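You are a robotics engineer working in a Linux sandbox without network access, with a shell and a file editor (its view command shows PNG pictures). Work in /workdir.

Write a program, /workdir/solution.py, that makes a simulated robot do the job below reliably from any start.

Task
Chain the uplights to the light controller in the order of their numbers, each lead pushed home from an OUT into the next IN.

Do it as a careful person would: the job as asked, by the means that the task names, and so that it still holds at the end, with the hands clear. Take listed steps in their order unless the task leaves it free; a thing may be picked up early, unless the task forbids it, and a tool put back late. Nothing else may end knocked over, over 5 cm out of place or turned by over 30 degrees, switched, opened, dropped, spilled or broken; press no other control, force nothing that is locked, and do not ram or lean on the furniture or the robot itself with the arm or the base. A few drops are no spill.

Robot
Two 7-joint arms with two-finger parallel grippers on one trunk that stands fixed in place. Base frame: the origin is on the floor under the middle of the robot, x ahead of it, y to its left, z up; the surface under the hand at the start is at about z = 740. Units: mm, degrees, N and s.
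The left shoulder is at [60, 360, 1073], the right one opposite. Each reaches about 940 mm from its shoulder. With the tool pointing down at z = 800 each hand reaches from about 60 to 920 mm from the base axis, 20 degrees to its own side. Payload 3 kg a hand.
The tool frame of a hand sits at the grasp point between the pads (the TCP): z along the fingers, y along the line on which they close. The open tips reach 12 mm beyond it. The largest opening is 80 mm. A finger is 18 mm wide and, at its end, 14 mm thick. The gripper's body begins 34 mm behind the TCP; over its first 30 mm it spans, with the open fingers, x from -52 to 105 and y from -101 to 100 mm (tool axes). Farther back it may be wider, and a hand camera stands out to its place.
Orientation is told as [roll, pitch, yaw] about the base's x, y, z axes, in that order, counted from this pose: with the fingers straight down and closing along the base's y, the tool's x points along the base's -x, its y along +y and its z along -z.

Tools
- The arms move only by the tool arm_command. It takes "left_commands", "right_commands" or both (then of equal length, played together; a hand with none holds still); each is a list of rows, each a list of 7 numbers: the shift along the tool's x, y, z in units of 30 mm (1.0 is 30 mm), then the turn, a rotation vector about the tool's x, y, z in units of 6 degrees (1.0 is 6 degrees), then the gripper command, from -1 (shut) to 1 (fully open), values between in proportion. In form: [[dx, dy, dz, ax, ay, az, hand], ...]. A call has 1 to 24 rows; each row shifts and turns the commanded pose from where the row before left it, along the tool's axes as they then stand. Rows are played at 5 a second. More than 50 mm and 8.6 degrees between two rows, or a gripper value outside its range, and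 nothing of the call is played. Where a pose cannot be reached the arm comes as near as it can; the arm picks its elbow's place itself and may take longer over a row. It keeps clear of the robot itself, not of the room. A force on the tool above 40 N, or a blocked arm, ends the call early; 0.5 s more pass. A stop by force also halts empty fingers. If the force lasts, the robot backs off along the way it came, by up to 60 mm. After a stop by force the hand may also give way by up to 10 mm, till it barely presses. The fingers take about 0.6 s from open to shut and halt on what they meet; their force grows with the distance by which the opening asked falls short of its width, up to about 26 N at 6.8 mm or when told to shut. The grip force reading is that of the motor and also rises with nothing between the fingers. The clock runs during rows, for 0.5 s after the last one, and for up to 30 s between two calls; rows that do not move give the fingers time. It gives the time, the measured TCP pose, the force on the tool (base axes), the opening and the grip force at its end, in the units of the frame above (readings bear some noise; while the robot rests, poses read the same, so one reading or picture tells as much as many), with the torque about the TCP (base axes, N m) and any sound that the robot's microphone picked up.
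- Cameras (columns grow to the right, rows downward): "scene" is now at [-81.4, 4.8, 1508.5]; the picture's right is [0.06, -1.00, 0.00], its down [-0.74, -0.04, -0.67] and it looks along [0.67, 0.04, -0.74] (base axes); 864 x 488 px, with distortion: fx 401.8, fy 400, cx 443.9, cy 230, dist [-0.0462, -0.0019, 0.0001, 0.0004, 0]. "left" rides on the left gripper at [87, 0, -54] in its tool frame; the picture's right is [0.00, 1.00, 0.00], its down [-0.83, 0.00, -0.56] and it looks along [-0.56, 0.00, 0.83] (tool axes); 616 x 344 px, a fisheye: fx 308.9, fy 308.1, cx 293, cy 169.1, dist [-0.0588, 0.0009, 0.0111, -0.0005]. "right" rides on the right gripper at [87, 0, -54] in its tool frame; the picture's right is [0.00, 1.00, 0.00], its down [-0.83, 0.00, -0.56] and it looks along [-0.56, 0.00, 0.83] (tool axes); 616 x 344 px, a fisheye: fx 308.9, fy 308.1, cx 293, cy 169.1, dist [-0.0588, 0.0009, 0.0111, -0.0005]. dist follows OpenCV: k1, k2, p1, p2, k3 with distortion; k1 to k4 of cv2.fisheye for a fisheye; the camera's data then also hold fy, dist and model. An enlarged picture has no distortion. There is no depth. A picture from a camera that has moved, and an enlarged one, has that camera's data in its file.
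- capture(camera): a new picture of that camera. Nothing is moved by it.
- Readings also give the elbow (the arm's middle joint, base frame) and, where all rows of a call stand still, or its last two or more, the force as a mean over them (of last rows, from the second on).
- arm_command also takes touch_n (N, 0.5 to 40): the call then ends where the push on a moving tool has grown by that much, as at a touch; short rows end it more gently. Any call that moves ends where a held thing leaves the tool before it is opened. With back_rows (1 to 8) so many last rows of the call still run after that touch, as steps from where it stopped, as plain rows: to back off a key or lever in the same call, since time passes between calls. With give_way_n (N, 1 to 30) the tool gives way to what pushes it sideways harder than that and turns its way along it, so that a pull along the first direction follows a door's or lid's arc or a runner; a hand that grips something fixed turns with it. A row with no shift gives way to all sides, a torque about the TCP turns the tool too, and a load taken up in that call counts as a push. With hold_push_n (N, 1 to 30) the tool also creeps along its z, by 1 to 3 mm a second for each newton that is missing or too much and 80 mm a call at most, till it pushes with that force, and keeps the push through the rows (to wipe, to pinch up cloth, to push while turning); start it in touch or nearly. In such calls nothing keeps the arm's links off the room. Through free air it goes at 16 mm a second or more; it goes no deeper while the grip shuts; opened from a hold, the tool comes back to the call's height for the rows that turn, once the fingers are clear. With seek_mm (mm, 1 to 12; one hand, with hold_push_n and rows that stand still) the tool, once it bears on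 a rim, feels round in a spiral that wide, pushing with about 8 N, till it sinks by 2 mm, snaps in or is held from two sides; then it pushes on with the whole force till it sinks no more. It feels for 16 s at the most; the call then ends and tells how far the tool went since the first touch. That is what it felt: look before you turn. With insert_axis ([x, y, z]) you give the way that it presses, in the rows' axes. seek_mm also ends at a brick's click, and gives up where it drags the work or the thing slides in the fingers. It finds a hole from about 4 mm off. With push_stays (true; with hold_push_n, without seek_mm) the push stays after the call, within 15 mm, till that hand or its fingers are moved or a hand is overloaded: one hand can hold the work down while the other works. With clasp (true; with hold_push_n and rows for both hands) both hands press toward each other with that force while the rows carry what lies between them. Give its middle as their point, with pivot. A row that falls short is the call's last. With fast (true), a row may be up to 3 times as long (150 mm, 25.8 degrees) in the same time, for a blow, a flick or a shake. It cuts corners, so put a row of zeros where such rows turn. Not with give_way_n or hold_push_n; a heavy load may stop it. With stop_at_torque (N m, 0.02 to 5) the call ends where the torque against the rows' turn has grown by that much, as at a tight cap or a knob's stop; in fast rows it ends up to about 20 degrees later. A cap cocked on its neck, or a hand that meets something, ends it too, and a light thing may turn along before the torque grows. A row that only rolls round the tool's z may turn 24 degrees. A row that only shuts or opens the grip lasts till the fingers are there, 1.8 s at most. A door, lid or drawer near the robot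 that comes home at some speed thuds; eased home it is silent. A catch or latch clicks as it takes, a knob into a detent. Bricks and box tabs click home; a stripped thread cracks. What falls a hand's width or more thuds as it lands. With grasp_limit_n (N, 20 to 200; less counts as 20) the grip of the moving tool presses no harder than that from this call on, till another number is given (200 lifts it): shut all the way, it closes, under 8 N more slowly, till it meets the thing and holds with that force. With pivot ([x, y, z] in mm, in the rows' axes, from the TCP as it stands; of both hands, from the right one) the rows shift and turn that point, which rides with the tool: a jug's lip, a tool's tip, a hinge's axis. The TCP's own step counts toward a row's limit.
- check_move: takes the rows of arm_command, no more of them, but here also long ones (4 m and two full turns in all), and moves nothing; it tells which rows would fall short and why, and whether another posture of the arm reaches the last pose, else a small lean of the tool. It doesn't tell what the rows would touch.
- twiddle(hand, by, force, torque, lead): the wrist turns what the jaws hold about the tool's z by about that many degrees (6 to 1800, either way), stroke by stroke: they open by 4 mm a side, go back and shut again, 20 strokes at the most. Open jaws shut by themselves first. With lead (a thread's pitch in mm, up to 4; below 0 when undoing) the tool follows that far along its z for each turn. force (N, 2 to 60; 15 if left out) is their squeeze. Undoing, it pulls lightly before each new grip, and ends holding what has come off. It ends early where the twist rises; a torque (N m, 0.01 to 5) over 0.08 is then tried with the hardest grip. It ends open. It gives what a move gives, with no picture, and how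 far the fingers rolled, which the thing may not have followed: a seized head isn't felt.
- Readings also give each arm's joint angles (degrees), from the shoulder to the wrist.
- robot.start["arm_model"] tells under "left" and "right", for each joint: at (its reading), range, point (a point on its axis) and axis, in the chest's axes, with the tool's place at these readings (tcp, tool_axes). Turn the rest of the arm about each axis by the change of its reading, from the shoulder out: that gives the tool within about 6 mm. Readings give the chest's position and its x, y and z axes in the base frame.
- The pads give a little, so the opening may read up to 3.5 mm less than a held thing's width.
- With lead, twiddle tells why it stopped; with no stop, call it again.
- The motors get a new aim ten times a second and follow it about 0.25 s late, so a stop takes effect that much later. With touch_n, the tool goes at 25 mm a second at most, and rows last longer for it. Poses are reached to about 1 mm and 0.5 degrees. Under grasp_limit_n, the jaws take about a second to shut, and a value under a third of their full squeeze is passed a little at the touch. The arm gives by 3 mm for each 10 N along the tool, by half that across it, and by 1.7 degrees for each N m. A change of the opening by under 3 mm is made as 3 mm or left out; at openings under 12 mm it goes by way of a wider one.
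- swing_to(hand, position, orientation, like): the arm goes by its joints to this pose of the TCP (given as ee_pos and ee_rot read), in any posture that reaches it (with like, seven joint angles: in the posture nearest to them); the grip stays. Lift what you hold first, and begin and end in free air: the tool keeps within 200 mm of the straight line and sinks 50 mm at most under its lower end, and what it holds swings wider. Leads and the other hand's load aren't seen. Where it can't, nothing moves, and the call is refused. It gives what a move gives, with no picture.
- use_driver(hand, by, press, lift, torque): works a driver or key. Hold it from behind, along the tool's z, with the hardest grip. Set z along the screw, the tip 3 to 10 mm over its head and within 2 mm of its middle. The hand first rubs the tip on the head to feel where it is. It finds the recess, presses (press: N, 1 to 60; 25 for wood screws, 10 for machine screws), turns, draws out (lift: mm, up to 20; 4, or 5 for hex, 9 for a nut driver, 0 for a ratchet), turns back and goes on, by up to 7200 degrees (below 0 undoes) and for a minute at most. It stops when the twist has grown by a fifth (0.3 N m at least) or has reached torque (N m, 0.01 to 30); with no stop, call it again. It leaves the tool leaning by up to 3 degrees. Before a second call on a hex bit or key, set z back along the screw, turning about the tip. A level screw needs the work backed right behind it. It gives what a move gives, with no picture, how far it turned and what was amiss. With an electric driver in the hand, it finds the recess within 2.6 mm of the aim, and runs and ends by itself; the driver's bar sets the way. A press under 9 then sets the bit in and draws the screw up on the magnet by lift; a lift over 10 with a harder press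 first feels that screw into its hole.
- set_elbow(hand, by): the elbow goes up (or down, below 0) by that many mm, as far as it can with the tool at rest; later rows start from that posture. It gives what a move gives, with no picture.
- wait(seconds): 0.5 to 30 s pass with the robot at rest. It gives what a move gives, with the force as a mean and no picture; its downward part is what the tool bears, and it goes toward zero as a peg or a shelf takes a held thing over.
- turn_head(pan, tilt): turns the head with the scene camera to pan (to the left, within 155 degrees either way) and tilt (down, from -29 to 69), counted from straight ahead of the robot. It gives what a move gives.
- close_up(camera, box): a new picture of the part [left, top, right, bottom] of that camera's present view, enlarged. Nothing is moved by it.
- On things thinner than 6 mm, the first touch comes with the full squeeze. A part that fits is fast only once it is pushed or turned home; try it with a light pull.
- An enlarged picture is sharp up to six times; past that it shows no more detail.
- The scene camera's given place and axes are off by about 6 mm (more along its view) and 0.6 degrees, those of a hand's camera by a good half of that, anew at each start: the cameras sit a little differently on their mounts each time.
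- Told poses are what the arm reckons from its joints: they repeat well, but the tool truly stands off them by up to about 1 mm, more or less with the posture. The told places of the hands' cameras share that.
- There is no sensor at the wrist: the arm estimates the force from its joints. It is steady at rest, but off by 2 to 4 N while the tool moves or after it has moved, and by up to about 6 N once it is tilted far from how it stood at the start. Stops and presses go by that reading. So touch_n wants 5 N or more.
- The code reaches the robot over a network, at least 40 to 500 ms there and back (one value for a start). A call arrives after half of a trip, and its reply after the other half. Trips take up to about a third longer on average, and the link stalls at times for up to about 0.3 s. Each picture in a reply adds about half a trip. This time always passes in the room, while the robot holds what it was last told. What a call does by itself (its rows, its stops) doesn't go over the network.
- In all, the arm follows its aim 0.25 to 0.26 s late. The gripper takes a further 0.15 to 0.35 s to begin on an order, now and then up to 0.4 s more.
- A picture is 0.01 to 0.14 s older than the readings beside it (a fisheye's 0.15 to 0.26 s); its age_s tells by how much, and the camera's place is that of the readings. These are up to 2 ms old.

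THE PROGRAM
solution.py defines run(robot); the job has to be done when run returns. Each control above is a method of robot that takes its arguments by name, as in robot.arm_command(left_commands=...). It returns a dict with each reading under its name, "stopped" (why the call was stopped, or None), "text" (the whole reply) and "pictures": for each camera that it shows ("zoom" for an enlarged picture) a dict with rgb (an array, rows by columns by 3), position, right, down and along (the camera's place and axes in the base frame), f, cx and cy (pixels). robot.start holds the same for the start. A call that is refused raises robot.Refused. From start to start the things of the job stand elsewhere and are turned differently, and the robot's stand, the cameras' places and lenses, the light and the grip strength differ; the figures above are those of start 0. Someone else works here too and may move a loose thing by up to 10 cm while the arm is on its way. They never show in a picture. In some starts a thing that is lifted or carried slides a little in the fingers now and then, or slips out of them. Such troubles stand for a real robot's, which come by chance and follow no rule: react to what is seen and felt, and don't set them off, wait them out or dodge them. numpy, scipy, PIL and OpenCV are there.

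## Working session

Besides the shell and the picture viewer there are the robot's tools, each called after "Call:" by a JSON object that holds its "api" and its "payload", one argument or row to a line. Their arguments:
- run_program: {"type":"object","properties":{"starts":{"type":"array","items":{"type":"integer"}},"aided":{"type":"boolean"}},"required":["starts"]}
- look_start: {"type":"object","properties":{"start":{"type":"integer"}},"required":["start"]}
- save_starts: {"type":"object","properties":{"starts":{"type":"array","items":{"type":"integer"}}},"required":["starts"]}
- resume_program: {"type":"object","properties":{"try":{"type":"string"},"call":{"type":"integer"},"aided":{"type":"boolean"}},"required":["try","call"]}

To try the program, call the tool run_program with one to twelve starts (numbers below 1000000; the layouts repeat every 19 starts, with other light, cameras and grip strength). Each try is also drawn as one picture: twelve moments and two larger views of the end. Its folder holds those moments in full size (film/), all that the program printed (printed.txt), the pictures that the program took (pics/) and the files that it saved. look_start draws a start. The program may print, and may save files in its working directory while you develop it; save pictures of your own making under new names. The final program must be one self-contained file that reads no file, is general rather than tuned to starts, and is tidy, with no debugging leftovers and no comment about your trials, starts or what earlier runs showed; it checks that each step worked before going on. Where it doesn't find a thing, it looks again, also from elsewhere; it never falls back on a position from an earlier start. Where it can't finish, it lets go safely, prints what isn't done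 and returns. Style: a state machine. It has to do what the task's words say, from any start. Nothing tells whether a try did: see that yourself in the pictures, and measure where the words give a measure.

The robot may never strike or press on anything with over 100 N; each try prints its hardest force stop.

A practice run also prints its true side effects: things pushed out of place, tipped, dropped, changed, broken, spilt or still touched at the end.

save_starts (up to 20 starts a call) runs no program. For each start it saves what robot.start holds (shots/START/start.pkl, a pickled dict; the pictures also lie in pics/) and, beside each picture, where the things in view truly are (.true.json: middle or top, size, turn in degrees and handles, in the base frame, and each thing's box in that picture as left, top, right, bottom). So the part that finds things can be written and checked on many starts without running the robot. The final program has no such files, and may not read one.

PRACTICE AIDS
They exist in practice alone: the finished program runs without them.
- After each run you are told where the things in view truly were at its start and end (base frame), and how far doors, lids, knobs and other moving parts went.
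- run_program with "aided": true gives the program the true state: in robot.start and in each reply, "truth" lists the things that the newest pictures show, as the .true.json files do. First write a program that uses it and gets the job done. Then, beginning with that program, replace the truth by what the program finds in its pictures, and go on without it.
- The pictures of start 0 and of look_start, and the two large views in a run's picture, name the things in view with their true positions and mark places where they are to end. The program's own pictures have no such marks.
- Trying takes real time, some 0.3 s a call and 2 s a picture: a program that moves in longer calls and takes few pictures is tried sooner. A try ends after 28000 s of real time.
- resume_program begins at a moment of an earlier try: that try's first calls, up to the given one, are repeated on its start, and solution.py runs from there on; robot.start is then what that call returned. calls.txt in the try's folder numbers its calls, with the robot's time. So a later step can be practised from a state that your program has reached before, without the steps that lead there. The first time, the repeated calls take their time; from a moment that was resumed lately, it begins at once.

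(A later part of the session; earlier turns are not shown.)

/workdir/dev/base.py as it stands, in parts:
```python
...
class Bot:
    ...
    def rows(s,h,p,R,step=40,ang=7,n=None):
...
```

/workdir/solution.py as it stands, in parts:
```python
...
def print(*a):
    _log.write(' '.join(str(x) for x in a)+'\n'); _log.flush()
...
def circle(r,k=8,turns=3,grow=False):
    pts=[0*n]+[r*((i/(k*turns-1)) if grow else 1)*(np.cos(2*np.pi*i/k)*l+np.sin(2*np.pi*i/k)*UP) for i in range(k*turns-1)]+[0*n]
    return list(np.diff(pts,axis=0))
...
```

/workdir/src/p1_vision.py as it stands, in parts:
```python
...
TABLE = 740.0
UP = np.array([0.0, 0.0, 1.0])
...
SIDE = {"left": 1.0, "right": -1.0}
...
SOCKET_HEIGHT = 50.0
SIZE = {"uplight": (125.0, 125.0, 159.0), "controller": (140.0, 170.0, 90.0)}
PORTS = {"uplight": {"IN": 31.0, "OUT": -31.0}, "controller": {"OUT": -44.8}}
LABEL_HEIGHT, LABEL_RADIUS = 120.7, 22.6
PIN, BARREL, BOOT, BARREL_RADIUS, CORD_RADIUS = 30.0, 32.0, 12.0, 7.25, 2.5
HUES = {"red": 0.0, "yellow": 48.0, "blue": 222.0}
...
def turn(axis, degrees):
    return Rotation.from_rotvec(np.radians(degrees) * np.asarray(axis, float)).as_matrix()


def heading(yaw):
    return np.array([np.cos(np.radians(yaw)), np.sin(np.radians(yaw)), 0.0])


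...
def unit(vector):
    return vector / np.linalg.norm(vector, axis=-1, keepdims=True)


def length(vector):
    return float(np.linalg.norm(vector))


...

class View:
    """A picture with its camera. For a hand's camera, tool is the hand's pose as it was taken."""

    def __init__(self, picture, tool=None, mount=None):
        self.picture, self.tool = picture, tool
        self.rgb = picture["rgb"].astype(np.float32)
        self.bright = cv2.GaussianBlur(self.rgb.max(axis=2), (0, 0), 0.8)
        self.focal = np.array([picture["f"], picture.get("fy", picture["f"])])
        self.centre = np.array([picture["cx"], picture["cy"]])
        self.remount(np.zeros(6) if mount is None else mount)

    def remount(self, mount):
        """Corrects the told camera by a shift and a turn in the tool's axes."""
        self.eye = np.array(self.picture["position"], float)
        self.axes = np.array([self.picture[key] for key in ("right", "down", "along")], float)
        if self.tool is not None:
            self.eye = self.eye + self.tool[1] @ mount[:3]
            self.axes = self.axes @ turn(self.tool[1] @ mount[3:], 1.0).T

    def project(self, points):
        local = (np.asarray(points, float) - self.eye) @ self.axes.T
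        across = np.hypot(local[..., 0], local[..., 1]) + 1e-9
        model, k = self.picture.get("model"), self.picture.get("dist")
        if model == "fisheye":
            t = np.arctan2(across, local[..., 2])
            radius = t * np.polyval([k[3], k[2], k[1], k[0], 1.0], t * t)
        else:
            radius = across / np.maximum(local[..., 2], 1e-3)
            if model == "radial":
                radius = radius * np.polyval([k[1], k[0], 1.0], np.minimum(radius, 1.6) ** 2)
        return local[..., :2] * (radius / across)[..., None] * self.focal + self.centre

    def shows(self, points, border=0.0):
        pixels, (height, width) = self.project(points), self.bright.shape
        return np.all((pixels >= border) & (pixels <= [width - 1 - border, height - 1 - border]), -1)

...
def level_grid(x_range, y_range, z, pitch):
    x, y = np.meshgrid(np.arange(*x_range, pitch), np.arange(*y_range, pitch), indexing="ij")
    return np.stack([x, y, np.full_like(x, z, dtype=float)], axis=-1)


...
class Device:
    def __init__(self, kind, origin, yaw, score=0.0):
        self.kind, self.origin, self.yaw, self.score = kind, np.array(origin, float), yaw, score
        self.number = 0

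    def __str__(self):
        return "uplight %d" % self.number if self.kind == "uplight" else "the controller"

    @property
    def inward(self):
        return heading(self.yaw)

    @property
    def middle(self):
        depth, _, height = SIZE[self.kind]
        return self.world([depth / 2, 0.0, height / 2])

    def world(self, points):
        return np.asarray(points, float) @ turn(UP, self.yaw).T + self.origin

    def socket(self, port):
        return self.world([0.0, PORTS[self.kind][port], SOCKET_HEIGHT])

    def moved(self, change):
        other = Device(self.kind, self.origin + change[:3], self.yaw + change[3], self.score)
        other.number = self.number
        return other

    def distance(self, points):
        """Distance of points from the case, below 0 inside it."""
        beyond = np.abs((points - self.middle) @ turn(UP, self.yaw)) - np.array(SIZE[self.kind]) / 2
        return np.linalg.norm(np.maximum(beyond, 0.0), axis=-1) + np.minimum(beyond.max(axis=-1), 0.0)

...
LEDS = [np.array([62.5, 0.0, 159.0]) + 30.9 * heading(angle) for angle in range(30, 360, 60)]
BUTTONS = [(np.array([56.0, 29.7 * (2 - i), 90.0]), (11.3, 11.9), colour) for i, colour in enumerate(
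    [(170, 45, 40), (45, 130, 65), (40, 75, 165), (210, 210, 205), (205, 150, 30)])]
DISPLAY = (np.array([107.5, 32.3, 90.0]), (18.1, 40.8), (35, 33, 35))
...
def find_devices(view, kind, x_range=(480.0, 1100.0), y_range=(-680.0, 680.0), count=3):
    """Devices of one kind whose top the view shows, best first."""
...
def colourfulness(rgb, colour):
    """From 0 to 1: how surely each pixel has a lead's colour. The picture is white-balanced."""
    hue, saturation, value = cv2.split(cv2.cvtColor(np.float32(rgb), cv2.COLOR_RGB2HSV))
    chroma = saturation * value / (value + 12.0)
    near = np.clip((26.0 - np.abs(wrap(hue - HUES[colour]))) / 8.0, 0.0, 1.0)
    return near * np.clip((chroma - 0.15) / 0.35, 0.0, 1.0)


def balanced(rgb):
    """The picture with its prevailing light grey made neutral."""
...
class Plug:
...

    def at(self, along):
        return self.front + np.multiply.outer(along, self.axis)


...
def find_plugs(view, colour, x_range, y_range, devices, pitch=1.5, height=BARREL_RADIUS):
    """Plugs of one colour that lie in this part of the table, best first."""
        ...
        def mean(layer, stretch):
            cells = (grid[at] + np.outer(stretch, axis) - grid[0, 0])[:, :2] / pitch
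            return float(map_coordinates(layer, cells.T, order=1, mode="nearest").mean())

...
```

View /workdir/v/a.png

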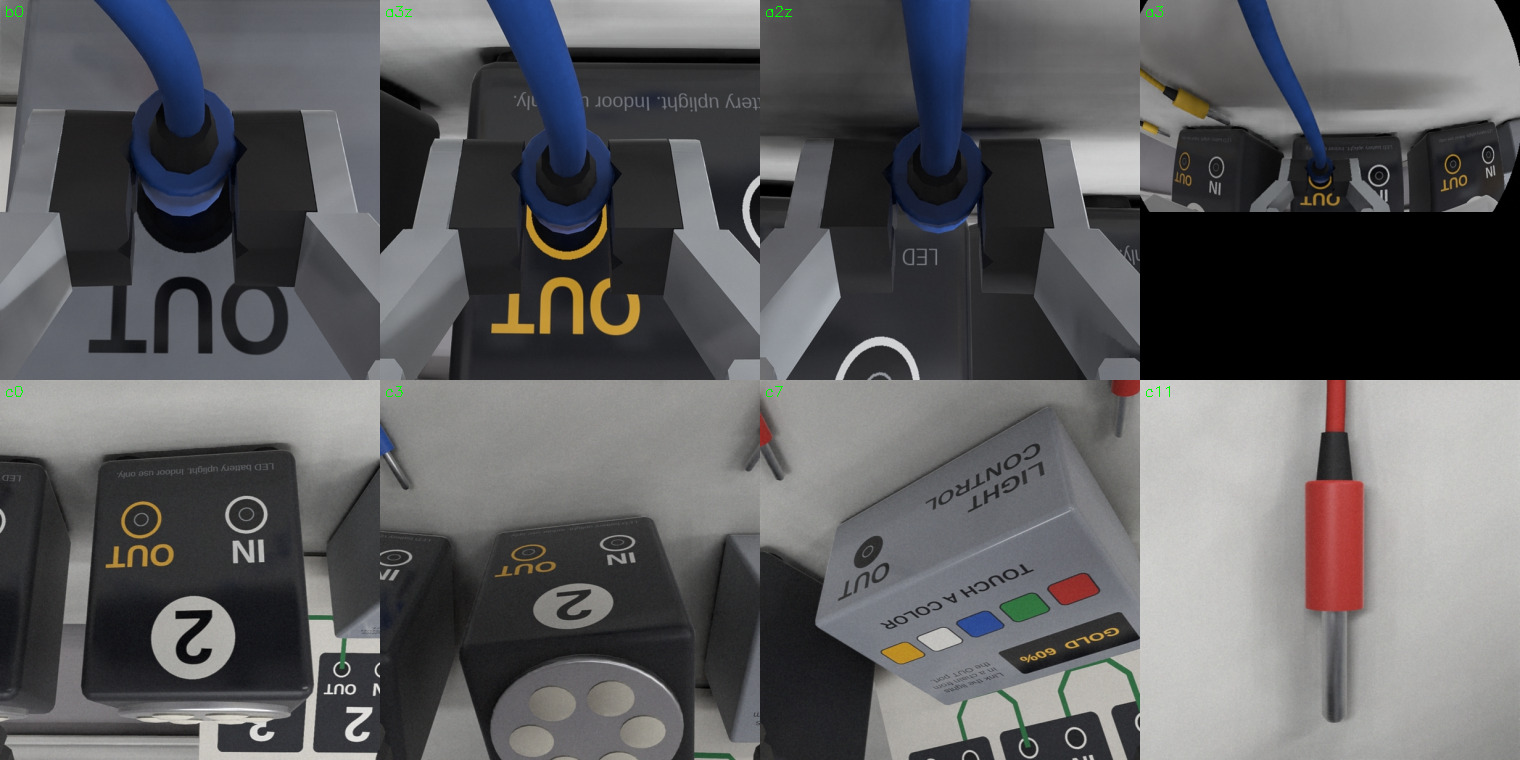

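```bash
cd /workdir
python - <<'EOF'
import re
s=open('/workdir/src/p1_vision.py').read()
old=s[s.index('class View:'):s.index('    def project(self, points):')]
new='''class View:
    """A picture with its camera. frame holds the axes of what carried the camera."""

    def __init__(self, picture, frame, mount):
        self.picture, self.frame = picture, frame
        self.rgb = picture["rgb"].astype(np.float32)
        self.bright = cv2.GaussianBlur(self.rgb.mean(axis=2), (0, 0), 0.8)
        self.focal = np.array([picture["f"], picture.get("fy", picture["f"])])
        self.centre = np.array([picture["cx"], picture["cy"]])
        self.remount(mount)

    def remount(self, mount, shift=0.0):
        """Corrects the told camera by a shift and a turn in its carrier's axes."""
        axes = np.array([self.picture[key] for key in ("right", "down", "along")], float)
        self.eye = np.array(self.picture["position"], float) + self.frame @ mount[:3] + shift
        self.axes = axes @ turn(self.frame @ mount[3:], 1.0).T
        return self

'''
s=s.replace(old,new)
open('/workdir/src/p1_vision.py','w').write(s)
EOF
cat > src/p2_fit.py <<'EOF'


# ---------------------------------------------------------------- fitting models to edges
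# Edges are an array of (point, tangent, direction of the brighter side).

def circle_edges(middle, u, v, radius, outward, count=28):
    angles = np.linspace(0.0, 2 * np.pi, count, endpoint=False)
    radial = np.outer(np.cos(angles), u) + np.outer(np.sin(angles), v)
    return np.stack([middle + radius * radial, np.cross(np.cross(u, v), radial), outward * radial], axis=1)


def line_edges(start, end, brighter, count=7):
    points = np.linspace(start, end, count)
    return np.stack(np.broadcast_arrays(points, unit(points[-1] - points[0]), brighter), axis=1)


def rectangle_edges(middle, half):
    x, y = np.eye(3)[:2] * np.array(half)[:, None]
    return np.concatenate([line_edges(middle + a - 0.7 * b, middle + a + 0.7 * b, unit(a))
                           for a, b in ((x, y), (-x, y), (y, x), (-y, x))])


def own_edges(kind):
    """The edges on the front and on the top of a device, in its own frame."""
    x, y, z = np.eye(3)
    sockets = [np.array([0.0, offset, SOCKET_HEIGHT]) for offset in PORTS[kind].values()]
    if kind == "controller":
        return (circle_edges(sockets[0], y, z, 11.9, 1.0, 56),
                np.concatenate([rectangle_edges(middle, half) for middle, half, _ in BUTTONS + [DISPLAY]]))
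    rings = [circle_edges(socket, y, z, *ring) for socket in sockets for ring in ((12.1, -1.0), (10.0, 1.0))]
    return (np.concatenate(rings + [circle_edges(LABEL_HEIGHT * z, y, z, LABEL_RADIUS, -1.0)]),
            np.concatenate([circle_edges(led, x, y, 12.4, -1.0, 20) for led in LEDS]))


OWN_EDGES = {kind: own_edges(kind) for kind in SIZE}


def placed(edges, origin, frame):
    edges = edges @ frame.T
    edges[:, 0] += origin
    return edges


def device_edges(device, with_top):
    front, top = OWN_EDGES[device.kind]
    return placed(np.concatenate([front, top]) if with_top else front, device.origin, turn(UP, device.yaw))


def sample(image, pixels):
    return map_coordinates(image, [pixels[..., 1], pixels[..., 0]], order=1, mode="nearest")


def find_edges(view, image, edges, reach, contrast):
    """Where, within reach of each edge, the image steps up: the pixels, their normals, which are sure."""
    points = edges[:, 0]
    pixels = view.project(points)
    normals = unit((view.project(points + 0.1 * edges[:, 1]) - pixels)[:, ::-1] * [1.0, -1.0] + 1e-12)
    normals *= np.sign(((view.project(points + 0.1 * edges[:, 2]) - pixels) * normals).sum(axis=1))[:, None]
    span = np.maximum(reach * view.focal[0] / np.linalg.norm(points - view.eye, axis=1), 2.5)
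    offsets = span[:, None] * np.linspace(-1.0, 1.0, 41)
    slope = gaussian_filter1d(sample(image, pixels[:, None] + offsets[..., None] * normals[:, None]), 1.5, order=1)
    steepest = slope.argmax(axis=1)
    each, inner = np.arange(len(points)), np.clip(steepest, 1, 39)
    before, peak, after = (slope[each, inner + i] for i in (-1, 0, 1))
    between = np.clip(0.5 * (before - after) / (before - 2 * peak + after - 1e-9), -1.0, 1.0)
    pixels = pixels + (offsets[each, inner] + between * span / 20.0)[:, None] * normals
    step = sample(image, pixels + 2.0 * normals) - sample(image, pixels - 2.0 * normals)
    return pixels, normals, (steepest == inner) & (step > contrast) & view.shows(points, 4.0)


def fit_edges(model, slack, reaches, contrast, tolerance=1.0):
    """The change that lays a model on its pictures, and which edges then agree with them.

    model(change) gives a (view, image, edges) for each picture; slack is how far each entry of the
    change is expected to go; tolerance is in pixels."""
    change = np.zeros(len(slack))
    for reach in reaches:
        pixels, normals, sure = map(np.concatenate, zip(*[find_edges(*part, reach, contrast) for part in model(change)]))

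        def misses(trial):
            drawn = np.concatenate([view.project(edges[:, 0]) for view, _, edges in model(trial)])
            return ((drawn - pixels) * normals).sum(axis=1) / tolerance

        def cost(trial):
            miss = misses(trial)[sure]
            return np.concatenate([np.sign(miss) * np.sqrt(np.log1p(miss * miss)), trial / slack])

        change = least_squares(cost, change, x_scale=slack, max_nfev=12).x
    return change, sure & (np.abs(misses(change)) < 1.5)


def locate_device(view, device, reach, with_top):
    """The device as it lies best on the edges near its supposed place, and the share that agree."""
    shifts = level_grid((-reach, reach + 0.1), (-reach, reach + 0.1), 0.0, 1.0).reshape(-1, 1, 3)
    best = (-np.inf, device)
    for yaw in (0.0, -4.0, 4.0):
        edges = device_edges(device.moved([0.0, 0.0, 0.0, yaw]), with_top)[::2]
        bright, dark = (sample(view.bright, view.project(shifts + edges[:, 0] + side * edges[:, 2])) for side in (1, -1))
        scores = np.clip(bright - dark, -10.0, 40.0).mean(axis=1)
        if scores.max() > best[0]:
            best = (scores.max(), device.moved([*shifts[scores.argmax(), 0], yaw]))
    rough = best[1]
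    change, agree = fit_edges(lambda change: [(view, view.bright, device_edges(rough.moved(change), with_top))],
                              np.array([3.0, 3.0, 0.2, 3.0]), (2.0, 1.0), 12.0)
    return rough.moved(change), float(agree.mean())


def calibrate(sightings, devices):
    """A hand camera's error on its mount and the devices' poses, from (view, device's index) pairs."""
    views = list({id(view): view for view, _ in sightings}.values())
    first_shift = 6 + 4 * len(devices)

    def poses(change):
        return [device.moved(part) for device, part in zip(devices, change[6:first_shift].reshape(-1, 4))]

    def model(change):
        for view, shift in zip(views, change[first_shift:].reshape(-1, 3)):
            view.remount(change[:6], shift)
        moved = poses(change)
        return [(view, view.bright, device_edges(moved[index], True)) for view, index in sightings]

    slack = np.array([3.0] * 3 + [0.35] * 3 + [5.0, 5.0, 0.3, 3.0] * len(devices) + [0.4] * 3 * len(views))
    change, agree = fit_edges(model, slack, (5.0, 3.0, 1.5, 1.0), 12.0)
    return change[:6], poses(change), float(agree.mean())


def barrel_edges(plug, eye):
    """The outline of a plug's barrel and of the foot of its boot, seen from eye, in the plug's frame."""
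    x, y, z = np.eye(3)
    eye = (eye - plug.front) @ plug.frame
    middle, parts = -BARREL / 2 * x, []
    for end, cap in ((0.0 * x, x), (-BARREL * x, -x)):
        rim = circle_edges(end, y, z, BARREL_RADIUS, 1.0, 48)
        sight = unit(eye - rim[:, 0])
        outline = (sight * rim[:, 2]).sum(axis=1) * np.sign(sight @ cap) < -0.01
        rim[:, 2] = unit(middle - rim[:, 0])
        parts.append(rim[outline])
    toward = unit(eye * [0.0, 1.0, 1.0])
    if abs(unit(eye - middle)[0]) < 0.9:
        parts += [line_edges(BARREL_RADIUS * side - 2.0 * x, BARREL_RADIUS * side - (BARREL - 2.0) * x, -side, 16)
                  for side in (np.cross(toward, x), np.cross(x, toward))]
    else:
        foot = circle_edges(-BARREL * x, y, z, BOOT_RADIUS, 1.0, 36)
        parts.append(foot[foot[:, 2] @ toward > -0.2])
    return np.concatenate(parts)


def fit_plug(view, plug, slack, reaches, between_fingers=False):
    """The plug as it lies best on its barrel's outline, and the share of the outline that agrees.

    slack holds the shifts along, across and up, then pitch and yaw."""
    image = cv2.GaussianBlur(colourfulness(balanced(view.rgb), plug.colour), (0, 0), 1.5)
    edges = barrel_edges(plug, view.eye)
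    if between_fingers:
        edges = edges[np.abs(edges[:, 0, 1]) < BARREL_RADIUS - 1.2]

    def model(change):
        moved = plug.moved(change)
        return [(view, image, placed(edges, moved.front, moved.frame))]

    change, agree = fit_edges(model, np.array(slack), reaches, 0.2, 1.5)
    return plug.moved(change), float(agree.mean())
EOF
python - <<'EOF'
s=open('/workdir/src/p1_vision.py').read()
s=s.replace("PIN, BARREL, BOOT, BARREL_RADIUS, CORD_RADIUS = 30.0, 32.0, 12.0, 7.25, 2.5","PIN, BARREL, BOOT, CORD = 30.0, 32.0, 12.0, 430.0\nBARREL_RADIUS, BOOT_RADIUS = 7.25, 4.6")
s=s.replace('''    def at(self, along):
        return self.front + np.multiply.outer(along, self.axis)
''','''    @property
    def frame(self):
        across = unit(np.cross(UP, self.axis))
        return np.stack([self.axis, across, np.cross(self.axis, across)], axis=1)

    def at(self, along):
        return self.front + np.multiply.outer(along, self.axis)

    def moved(self, change):
        """Shifted along, across and up, then pitched and turned about the rear of its barrel."""
        axis = self.frame @ turn([0.0, -change[3], change[4]], 1.0)[:, 0]
        return Plug(self.colour, self.at(-BARREL) + self.frame @ change[:3] + BARREL * axis, axis, self.score)
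''')
open('/workdir/src/p1_vision.py','w').write(s)
EOF
cat > dev/t5.py <<'EOF'
import pickle,time
exec(open('src/p1_vision.py').read()); exec(open('src/p2_fit.py').read())
L=lambda n:pickle.load(open(f'runs/{n}.pkl','rb'))
Z=np.zeros(6)
def draw(v,edges,agree=None):
    im=np.ascontiguousarray(v.picture['rgb'][:,:,::-1]).copy()
    for i,q in enumerate(v.project(edges[:,0])):
        if abs(q).max()<3000: cv2.circle(im,(int(round(q[0])),int(round(q[1]))),1,(0,255,0),-1)
    return im
if __name__=='__main__':
  V=[View(c,c['tool'][1],Z) for c in (L('008_start0/c%d'%i) for i in range(14))]
  t=time.time()
  u=find_devices(V[3],'uplight',(650,780),(20,150),1)[0]; c=find_devices(V[9],'controller',(670,800),(230,350),1)[0]
  print(u.origin,u.yaw,u.score,c.origin,c.yaw,c.score,time.time()-t)
  for i in range(11):
    d,a=locate_device(V[i],u if i<6 else c,8,True); print(i,d.origin.round(1),round(d.yaw,2),round(a,2))
  print(time.time()-t)
  for sel in ([1,2,3,4],[0,1,2,3,4,5],[7,8,9,10],list(range(11))):
    m,D,a=calibrate([(V[i],int(i>5)) for i in sel],[u,c]); print(sel,m.round(2),[(d.origin.round(1),round(d.yaw,2)) for d in D],round(a,2),time.time()-t)
  ims=[]
  for i in(11,12,13):
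    V[i].remount(m); p=find_plugs(V[i],'red',(500,650),(150,300),[],1.0)[0]
    q,a=fit_plug(V[i],p,(3,3,.1,.1,5),(3,1.5)); print(p.front.round(1),p.yaw,q.front.round(2),round(q.yaw,2),a)
    ims.append(draw(V[i],placed(barrel_edges(q,V[i].eye),q.front,q.frame)))
  C=np.array([[0,1,0],[-.8272,0,-.5618],[-.5618,0,.8272]])
  for n,w,yaw in(('004_start0/a2z','004_start0/a2',23),('004_start0/a3z','004_start0/a3',-6),('013_start0/b0',0,0)):
    c=L(n); v=View(c,np.eye(3),Z); ax=heading(yaw); R=turn(UP,yaw)@turn([0,1,0],-30)@np.diag([-1.,1,-1]); tcp=v.eye-R@[87,0,-54]
    p=Plug('blue',tcp+26*ax-8.5*UP,ax)
    q,a=fit_plug(v,p,(2,2,2,2,.5),(3,1.5,.8),True); print(n,((q.front-tcp)@p.frame).round(2),np.degrees(np.arcsin(q.axis[2])).round(2),round(q.yaw-yaw,2),a)
    ims.append(draw(v,placed(barrel_edges(q,v.eye),q.front,q.frame)))
  cv2.imwrite('v/a.png',np.vstack([np.hstack([i[100:520,100:520] for i in ims[:3]]),np.hstack([i[100:520,100:520] for i in ims[3:]])]))
EOF
python dev/t5.py
```

```text
[652.84238154  88.46697105 740.        ] 6.0 1.4653775691986084 [665. 290. 740.] 0.0 1.7634811401367188 1.0383753776550293
0 [652.9  86.6 740.3] 6.37 0.63
1 [654.1  86.1 742. ] 6.85 0.7
2 [650.7  86.6 742.6] 6.67 0.98
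3 [652.6  87.8 741.2] 6.72 0.8
4 [653.4  87.4 741.3] 6.66 0.92
5 [653.5  87.8 740.7] 6.75 0.76
6 [662.6 292.2 741.9] 0.08 0.93
7 [665.2 290.6 741.4] 0.21 0.87
8 [662.9 292.2 741.5] -0.11 0.95
9 [663.9 291.3 740.6] -0.07 0.96
10 [664.8 292.2 740.2] -0.04 0.75
2.6196517944335938
[1, 2, 3, 4] [-0.64 -1.68  2.3   0.19  0.25 -0.11] [(array([651.3,  85.1, 740.1]), np.float64(7.02)), (array([665., 290., 740.]), np.float64(-0.0))] 0.95 4.232545375823975
[0, 1, 2, 3, 4, 5] [-1.21 -1.52  2.23  0.18  0.33 -0.09] [(array([651.4,  85.1, 740. ]), np.float64(6.99)), (array([665., 290., 740.]), np.float64(-0.0))] 0.88 8.935200929641724
[7, 8, 9, 10] [-0.15 -0.86  0.42  0.12  0.35  0.23] [(array([652.8,  88.5, 740. ]), np.float64(6.0)), (array([662.7, 289.9, 740. ]), np.float64(-0.18))] 0.9 10.415301084518433
[0, 1, 2, 3, 4, 5, 6, 7, 8, 9, 10] [-0.54 -1.19  1.52  0.17  0.31  0.02] [(array([650.8,  85.2, 740.4]), np.float64(6.85)), (array([663.1, 289.9, 739.4]), np.float64(0.06))] 0.89 19.276127815246582
[583.9 222.  747.2] -29.999999999999996 [584.2  223.06 747.2 ] -26.19 0.9230769230769231
[586.8 223.9 747.2] -22.500000000000007 [585.09 223.63 747.2 ] -26.02 0.875
[584.8 223.9 747.2] -22.500000000000007 [584.1  223.62 747.21] -26.09 0.8734177215189873
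004_start0/a2z [31.22 -0.61 -8.07] 0.48 -0.01 0.8297872340425532
004_start0/a3z [32.18  0.15 -9.57] -1.91 -0.06 0.8297872340425532
013_start0/b0 [32.05 -0.37 -7.64] 4.24 0.01 0.6808510638297872
```

View /workdir/v/a.png

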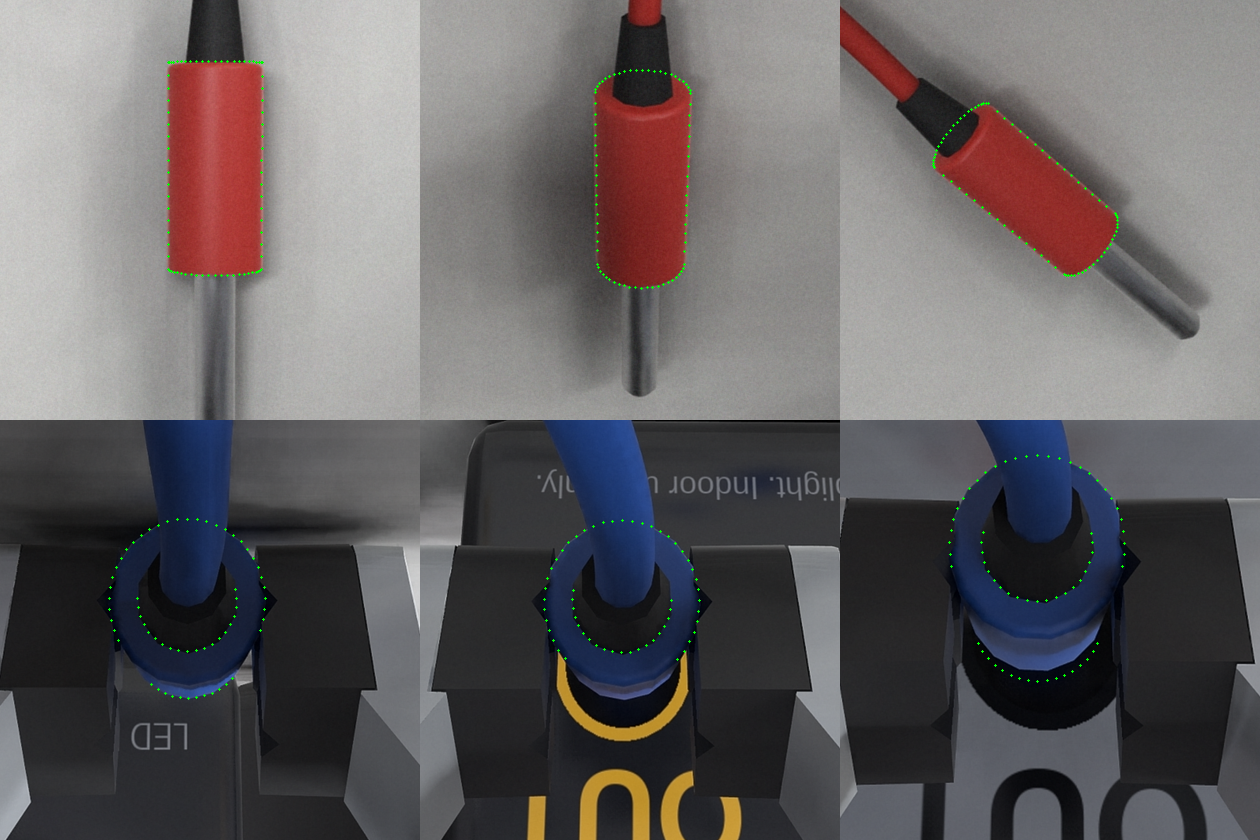

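```bash
cd /workdir && python - <<'EOF'
s=open('/workdir/src/p2_fit.py').read()
old=s[s.index("    middle, parts = -BARREL / 2 * x, []"):s.index("    toward = unit(eye")]
new='''    middle, parts = -BARREL / 2 * x, []
    for cap in (x, -x):
        rim = circle_edges(middle + (BARREL / 2 - ROUNDING) * cap, y, z, BARREL_RADIUS - ROUNDING, 1.0, 48)
        sight = unit(eye - rim[:, 0])
        on_side, on_cap = (sight * rim[:, 2]).sum(axis=1, keepdims=True), sight @ cap[:, None]
        outward = unit(np.abs(on_cap) * rim[:, 2] + np.abs(on_side) * cap)
        rim[:, 0], rim[:, 2] = rim[:, 0] + ROUNDING * outward, -outward
        parts.append(rim[(on_side * np.sign(on_cap))[:, 0] < 0.0])
'''
s=s.replace(old,new)
s=s.replace('''    image = cv2.GaussianBlur(colourfulness(balanced(view.rgb), plug.colour), (0, 0), 1.5)
''','''    rgb = balanced(cv2.GaussianBlur(view.rgb, (0, 0), 1.0))
    image = colourfulness(rgb, plug.colour) * np.ptp(rgb, axis=2)
''').replace("reaches, 0.2, 1.5)","reaches, 12.0, 1.5)")
open('/workdir/src/p2_fit.py','w').write(s)
s=open('/workdir/src/p1_vision.py').read()
s=s.replace("BARREL_RADIUS, BOOT_RADIUS = 7.25, 4.6","BARREL_RADIUS, BOOT_RADIUS, ROUNDING = 7.2, 4.4, 1.0")
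open('/workdir/src/p1_vision.py','w').write(s)
s=open('/workdir/dev/t5.py').read()
s=s.replace("for i in range(11):\n    d,a","for i in range(0):\n    d,a").replace("([1,2,3,4],[0,1,2,3,4,5],[7,8,9,10],list(range(11)))","([1,2,3,4],)")
open('/workdir/dev/t5.py','w').write(s)
EOF
python dev/t5.py
```

```text
[652.84238154  88.46697105 740.        ] 6.0 1.4653775691986084 [665. 290. 740.] 0.0 1.7634811401367188 0.8064467906951904
0.807173490524292
[1, 2, 3, 4] [-0.64 -1.68  2.3   0.19  0.25 -0.11] [(array([651.3,  85.1, 740.1]), np.float64(7.02)), (array([665., 290., 740.]), np.float64(-0.0))] 0.95 2.557464122772217
[584.8 223.9 747.2] -22.500000000000007 [584.09 222.83 747.12] -26.0 1.0
[586.8 223.9 747.2] -22.500000000000007 [584.95 223.41 747.27] -25.9 0.8625
[583.9 222.  747.2] -29.999999999999996 [583.95 223.64 747.24] -25.83 0.85
004_start0/a2z [28.39 -0.62 -8.02] -0.33 -0.07 0.8627450980392157
004_start0/a3z [28.89  0.15 -9.41] -2.6 -0.06 0.7450980392156863
013_start0/b0 [28.89 -0.49 -8.59] 1.55 -0.23 0.8431372549019608
```

View /workdir/v/a.png

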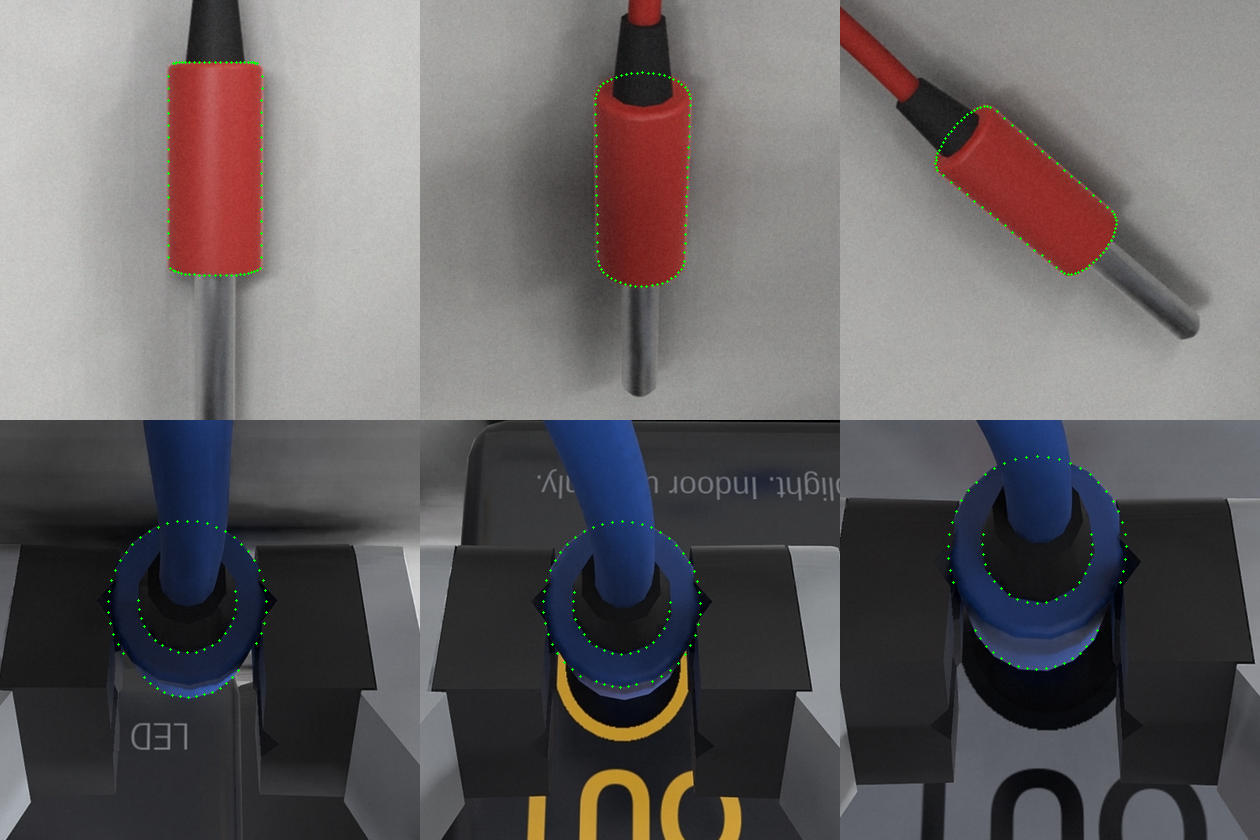

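```bash
cd /workdir
cat > src/p3_arm.py <<'EOF'


# ---------------------------------------------------------------- the hand and the room it needs
# A pose is the tool's position and its axes. The hand leans back by TILT when it holds a plug, so
# that it stays clear of a device's face when the plug is home.

TILT, GRIP_BACK, GRIP_HEIGHT = 28.0, 29.5, 16.0
ABOVE_ALL, CARRY_HEIGHT = TABLE + 190.0, TABLE + 85.0
CAMERA = np.array([87.0, 0.0, -54.0])
CAMERA_LEAN = 34.2


class Setback(Exception):
    """A step didn't come out as it should."""


def hand_axes(yaw, tilt=TILT, roll=0.0):
    return turn(UP, yaw) @ turn([1, 0, 0], roll) @ turn([0, 1, 0], -tilt) @ np.diag([-1.0, 1.0, -1.0])


def looking(eye, yaw, tilt):
    axes = hand_axes(yaw, tilt)
    return eye - axes @ CAMERA, axes


def shifted(pose, by):
    return pose[0] + by, pose[1]


def at_height(pose, z):
    return shifted(pose, (z - pose[0][2]) * UP)


def drawn_back(pose, by):
    return shifted(pose, -by * pose[1][:, 2])


def spin_between(axes, other):
    return np.degrees(Rotation.from_matrix(axes.T @ other).as_rotvec())


def steps(start, goal, step, angle):
    """Evenly spaced poses from start to goal, without the first."""
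    spin = spin_between(start[1], goal[1])
    count = int(max(length(goal[0] - start[0]) / step, length(spin) / angle)) + 1
    return [(start[0] + share * (goal[0] - start[0]), start[1] @ turn(spin, share))
            for share in np.arange(1, count + 1) / count]


class Hold:
    """How a plug sits in the hand, in the tool's axes."""

    def __init__(self, plug, pose):
        self.colour = plug.colour
        self.front, self.axis = (plug.front - pose[0]) @ pose[1], plug.axis @ pose[1]

    def plug(self, pose):
        return Plug(self.colour, pose[0] + pose[1] @ self.front, pose[1] @ self.axis)

    def pose(self, front, yaw, roll=0.0):
        """The hand's pose that has the plug level, at front and pointing to yaw."""
        axes = hand_axes(yaw, TILT, roll)
        axes = axes @ turn(np.cross(self.axis, heading(yaw) @ axes), np.degrees(1.0))
        return front - axes @ self.front, axes


def proper_hold(colour):
    return Hold(Plug(colour, [GRIP_BACK, 0.0, BARREL_RADIUS], heading(0.0)), (GRIP_HEIGHT * UP, hand_axes(0.0)))


def balls(x, y, z, radius):
    return np.array(list(itertools.product(x, y, z, [radius])), float)


HAND_BODY = np.concatenate([
    balls((-9, 9), np.linspace(-91, 91, 27), np.linspace(-102, -45, 8), 10),
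    balls((-48, -32), (-13, 0, 13), (-80, -66, -52), 4),
    balls((85, 93, 100), (-4, 4), (-74, -62), 10),
    balls((0,), (0,), (-150, -165), 44),
    balls((0,), (0,), (-205, -235), 55),
])


def clearance(pose, opening, obstacles, hold=None):
    """The gap between the hand, with the plug it holds, and the obstacles or the table."""
    fingers = [balls((0,), (y, -y), z, radius) for y, z, radius in (
        (opening / 2 + 6, (4, -6), 10), (opening / 2 + 12, (-18, -30), 12))]
    pin = [] if hold is None else [np.array([[*(hold.front + along * hold.axis), 5.0] for along in (0, 12, 25)])]
    parts = np.concatenate([HAND_BODY] + fingers + pin)
    points = parts[:, :3] @ pose[1].T + pose[0]
    gaps = [(thing.distance(points) - parts[:, 3]).min() for thing in obstacles]
    return float(min(gaps + [(points[:len(HAND_BODY), 2] - HAND_BODY[:, 3]).min() - TABLE]))


def route(start, goal, opening, obstacles, hold=None):
    """Poses that lead to goal clear of the obstacles: straight, else round them on the robot's side."""
    def gap(path):
        return min(clearance(pose, opening, obstacles, hold)
                   for a, b in zip([start] + path, path) for pose in steps(a, b, 12.0, 6.0))

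    enough = min(13.0, *(clearance(pose, opening, obstacles, hold) for pose in (start, goal))) - 1.0
    paths = [[goal]]
    for back in (0.0, 30.0, 60.0, 100.0, 150.0):
        x = min(start[0][0], goal[0][0]) - back
        paths.append([shifted(pose, [x - pose[0][0], 0.0, 0.0]) for pose in (start, goal)] + [goal])
    return next((path for path in paths if gap(path) >= enough), None) or max(paths, key=gap)


# ---------------------------------------------------------------- the robot

class Line:
    """The line to the robot. It keeps the latest readings and what was heard."""

    def __init__(self, robot):
        self.robot, self.reading, self.sounds = robot, robot.start, []

    def order(self, control, **arguments):
        self.reading = getattr(self.robot, control)(**arguments)
        self.sounds.append(str(self.reading.get("heard") or ""))
        return self.reading

    def heard(self, sound):
        return any(sound in text for text in self.sounds)

    def capture(self, camera):
        return self.robot.capture(camera=camera)["pictures"][camera]

    def close_up(self, camera, whole, points, aspect):
        """An enlarged picture of that part of the whole view in which the points lie."""
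        size = np.array(whole.bright.shape[::-1], float)
        pixels = np.clip(whole.project(points), 0.0, size)
        low, high = pixels.min(axis=0), pixels.max(axis=0)
        half = np.minimum(np.array([aspect, 1.0]) * ((high - low) / [aspect, 1.0]).max(), size - 1.0) / 2
        middle = np.clip((low + high) / 2, half + 0.1, size - half - 0.1)
        box = [float(edge) for edge in (*(middle - half), *(middle + half))]
        return self.robot.close_up(camera=camera, box=box)["pictures"]["zoom"]


def corners(middle, half):
    return middle + np.array(list(itertools.product((-1.0, 1.0), repeat=3))) * half


class Head:
    def __init__(self, line):
        self.line, self.mount, self.direction, self.whole = line, np.zeros(6), None, None

    def look(self, direction, points=None):
        """What the scene camera sees with the head at this pan and tilt; enlarged round any points."""
        if direction != self.direction:
            self.line.order("turn_head", pan=direction[0], tilt=direction[1])
        if direction != self.direction or points is None:
            picture = self.line.capture("scene")
            frame = np.array([picture[key] for key in ("right", "down", "along")], float).T
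            self.direction, self.whole = direction, View(picture, frame, self.mount)
        if points is None:
            return self.whole
        picture = self.line.close_up("scene", self.whole.remount(self.mount), points, 16.0 / 9.0)
        return View(picture, self.whole.frame, self.mount)


class Arm:
    def __init__(self, line, name):
        self.line, self.name = line, name
        self.asked = 80.0
        self.mount = np.zeros(6)
        self.first_pose, self.first_picture = self.pose, line.reading["pictures"][name]
        self.shoulder = np.array(line.reading["chest position"]) + line.reading["arm_model"][name]["point"][0]
        self.rest = (np.array([420.0, 470.0 * SIDE[name], 1080.0]), hand_axes(0.0, 0.0))
        self.rest_joints = [0.0, -30.0, 0.0, 147.0, 0.0, 63.0, 0.0]

    def read(self, what):
        return np.array(self.line.reading[self.name + "_" + what], float)

    @property
    def pose(self):
        angles = Rotation.from_euler("xyz", self.read("ee_rot"), degrees=True)
        return self.read("ee_pos"), angles.as_matrix() @ hand_axes(0.0, 0.0)

    @property
    def opening(self):
        return float(self.read("opening"))

    def spare_reach(self, pose):
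        """How much farther the arm could stretch at this pose, from the lengths of its links."""
        wrist = pose[0] - 207.0 * pose[1][:, 2] - self.shoulder
        along = wrist @ pose[1][:, 2]
        return 717.0 - float(np.hypot(along, length(wrist - along * pose[1][:, 2]) - 88.0))

    def row(self, shift=(0.0, 0.0, 0.0), spin=(0.0, 0.0, 0.0)):
        return [float(value) for value in (*np.divide(shift, 30.0), *np.divide(spin, 6.0), self.asked / 40.0 - 1.0)]

    def play(self, rows, **options):
        """Plays the rows and tells why they were stopped, if they were."""
        for first in range(0, len(rows), 24):
            reply = self.line.order("arm_command", **{self.name + "_commands": rows[first:first + 24]}, **options)
            if reply["stopped"]:
                return reply["stopped"]
        return None

    def follow(self, path, step, **options):
        poses = [self.pose]
        for goal in path:
            poses += steps(poses[-1], goal, step, min(7.5, step / 3.0))
        return self.play([self.row((b[0] - a[0]) @ a[1], spin_between(a[1], b[1]))
                          for a, b in zip(poses, poses[1:])], **options)

    def is_at(self, pose, distance=2.5, angle=1.5):
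        position, axes = self.pose
        return length(position - pose[0]) < distance and length(spin_between(axes, pose[1])) < angle

    def move(self, *path, step=35.0):
        stopped = self.follow(path, step)
        if not stopped and not self.is_at(path[-1]):
            stopped = self.follow(path[-1:], step)
        if stopped or not self.is_at(path[-1]):
            raise Setback("the %s arm didn't arrive: %s" % (self.name, stopped or "it fell short"))

    def settle(self, pose):
        for _ in range(4):
            if not self.is_at(pose, 0.45, 0.4):
                self.follow([pose], 10.0)

    def feel_to(self, pose, force=7.0):
        """Goes to the pose slowly, halting at a touch, and tells by how much it stayed short."""
        self.follow([pose], 4.0, touch_n=force)
        return length(self.pose[0] - pose[0])

    def grip(self, opening):
        self.asked = float(opening)
        self.play([self.row()])

    def park(self):
        """From above the devices to the side of the table, and into the arm's resting posture."""
        if not self.is_at(self.rest, 10.0, 5.0):
            self.follow([at_height(self.pose, self.rest[0][2]), self.rest], 45.0)
        if not self.is_at(self.rest, 10.0, 5.0) or np.abs(self.read("joint angles") - self.rest_joints).max() > 35.0:
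            self.line.order("swing_to", hand=self.name, position=self.rest[0].tolist(),
                            orientation=[0.0, 0.0, 0.0], like=self.rest_joints)

    def look(self, points=None):
        """What the hand's camera sees once the arm is at rest; enlarged round any points."""
        self.play([self.row()] * 2)
        position, axes = self.pose
        if points is None:
            return View(self.line.capture(self.name), axes, self.mount)
        then = (points - position) @ axes @ self.first_pose[1].T + self.first_pose[0]
        whole = View(self.first_picture, axes, np.zeros(6))
        return View(self.line.close_up(self.name, whole, then, 1.0), axes, self.mount)
EOF
python - <<'EOF'
import pickle,numpy as np
LAY=pickle.load(open('/workdir/dev/layouts.pkl','rb'))
exec(open('/workdir/src/p1_vision.py').read())
for i,(T,P) in LAY.items():
    if len(T)<4: continue
    D=[Device(*t) for t in T]
    tail=lambda k,p:D[k].socket(p)-44*D[k].inward
    print(i,[int(length(tail(*a)-tail(*b))) for a,b in(((0,'OUT'),(2,'IN')),((2,'OUT'),(1,'IN')),((1,'OUT'),(3,'IN')))],end='; ')
EOF
```

```text
0 [281, 207, 266]; 1 [242, 178, 268]; 2 [258, 219, 269]; 3 [257, 226, 253]; 4 [246, 194, 261]; 5 [256, 197, 271]; 6 [267, 235, 259]; 7 [263, 198, 266]; 8 [278, 221, 265]; 9 [255, 202, 260]; 10 [278, 213, 256]; 11 [251, 186, 249]; 12 [242, 209, 253]; 14 [244, 215, 251]; 15 [270, 234, 260]; 16 [250, 208, 264]; 17 [281, 228, 278]; 18 [273, 194, 257]; 
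```

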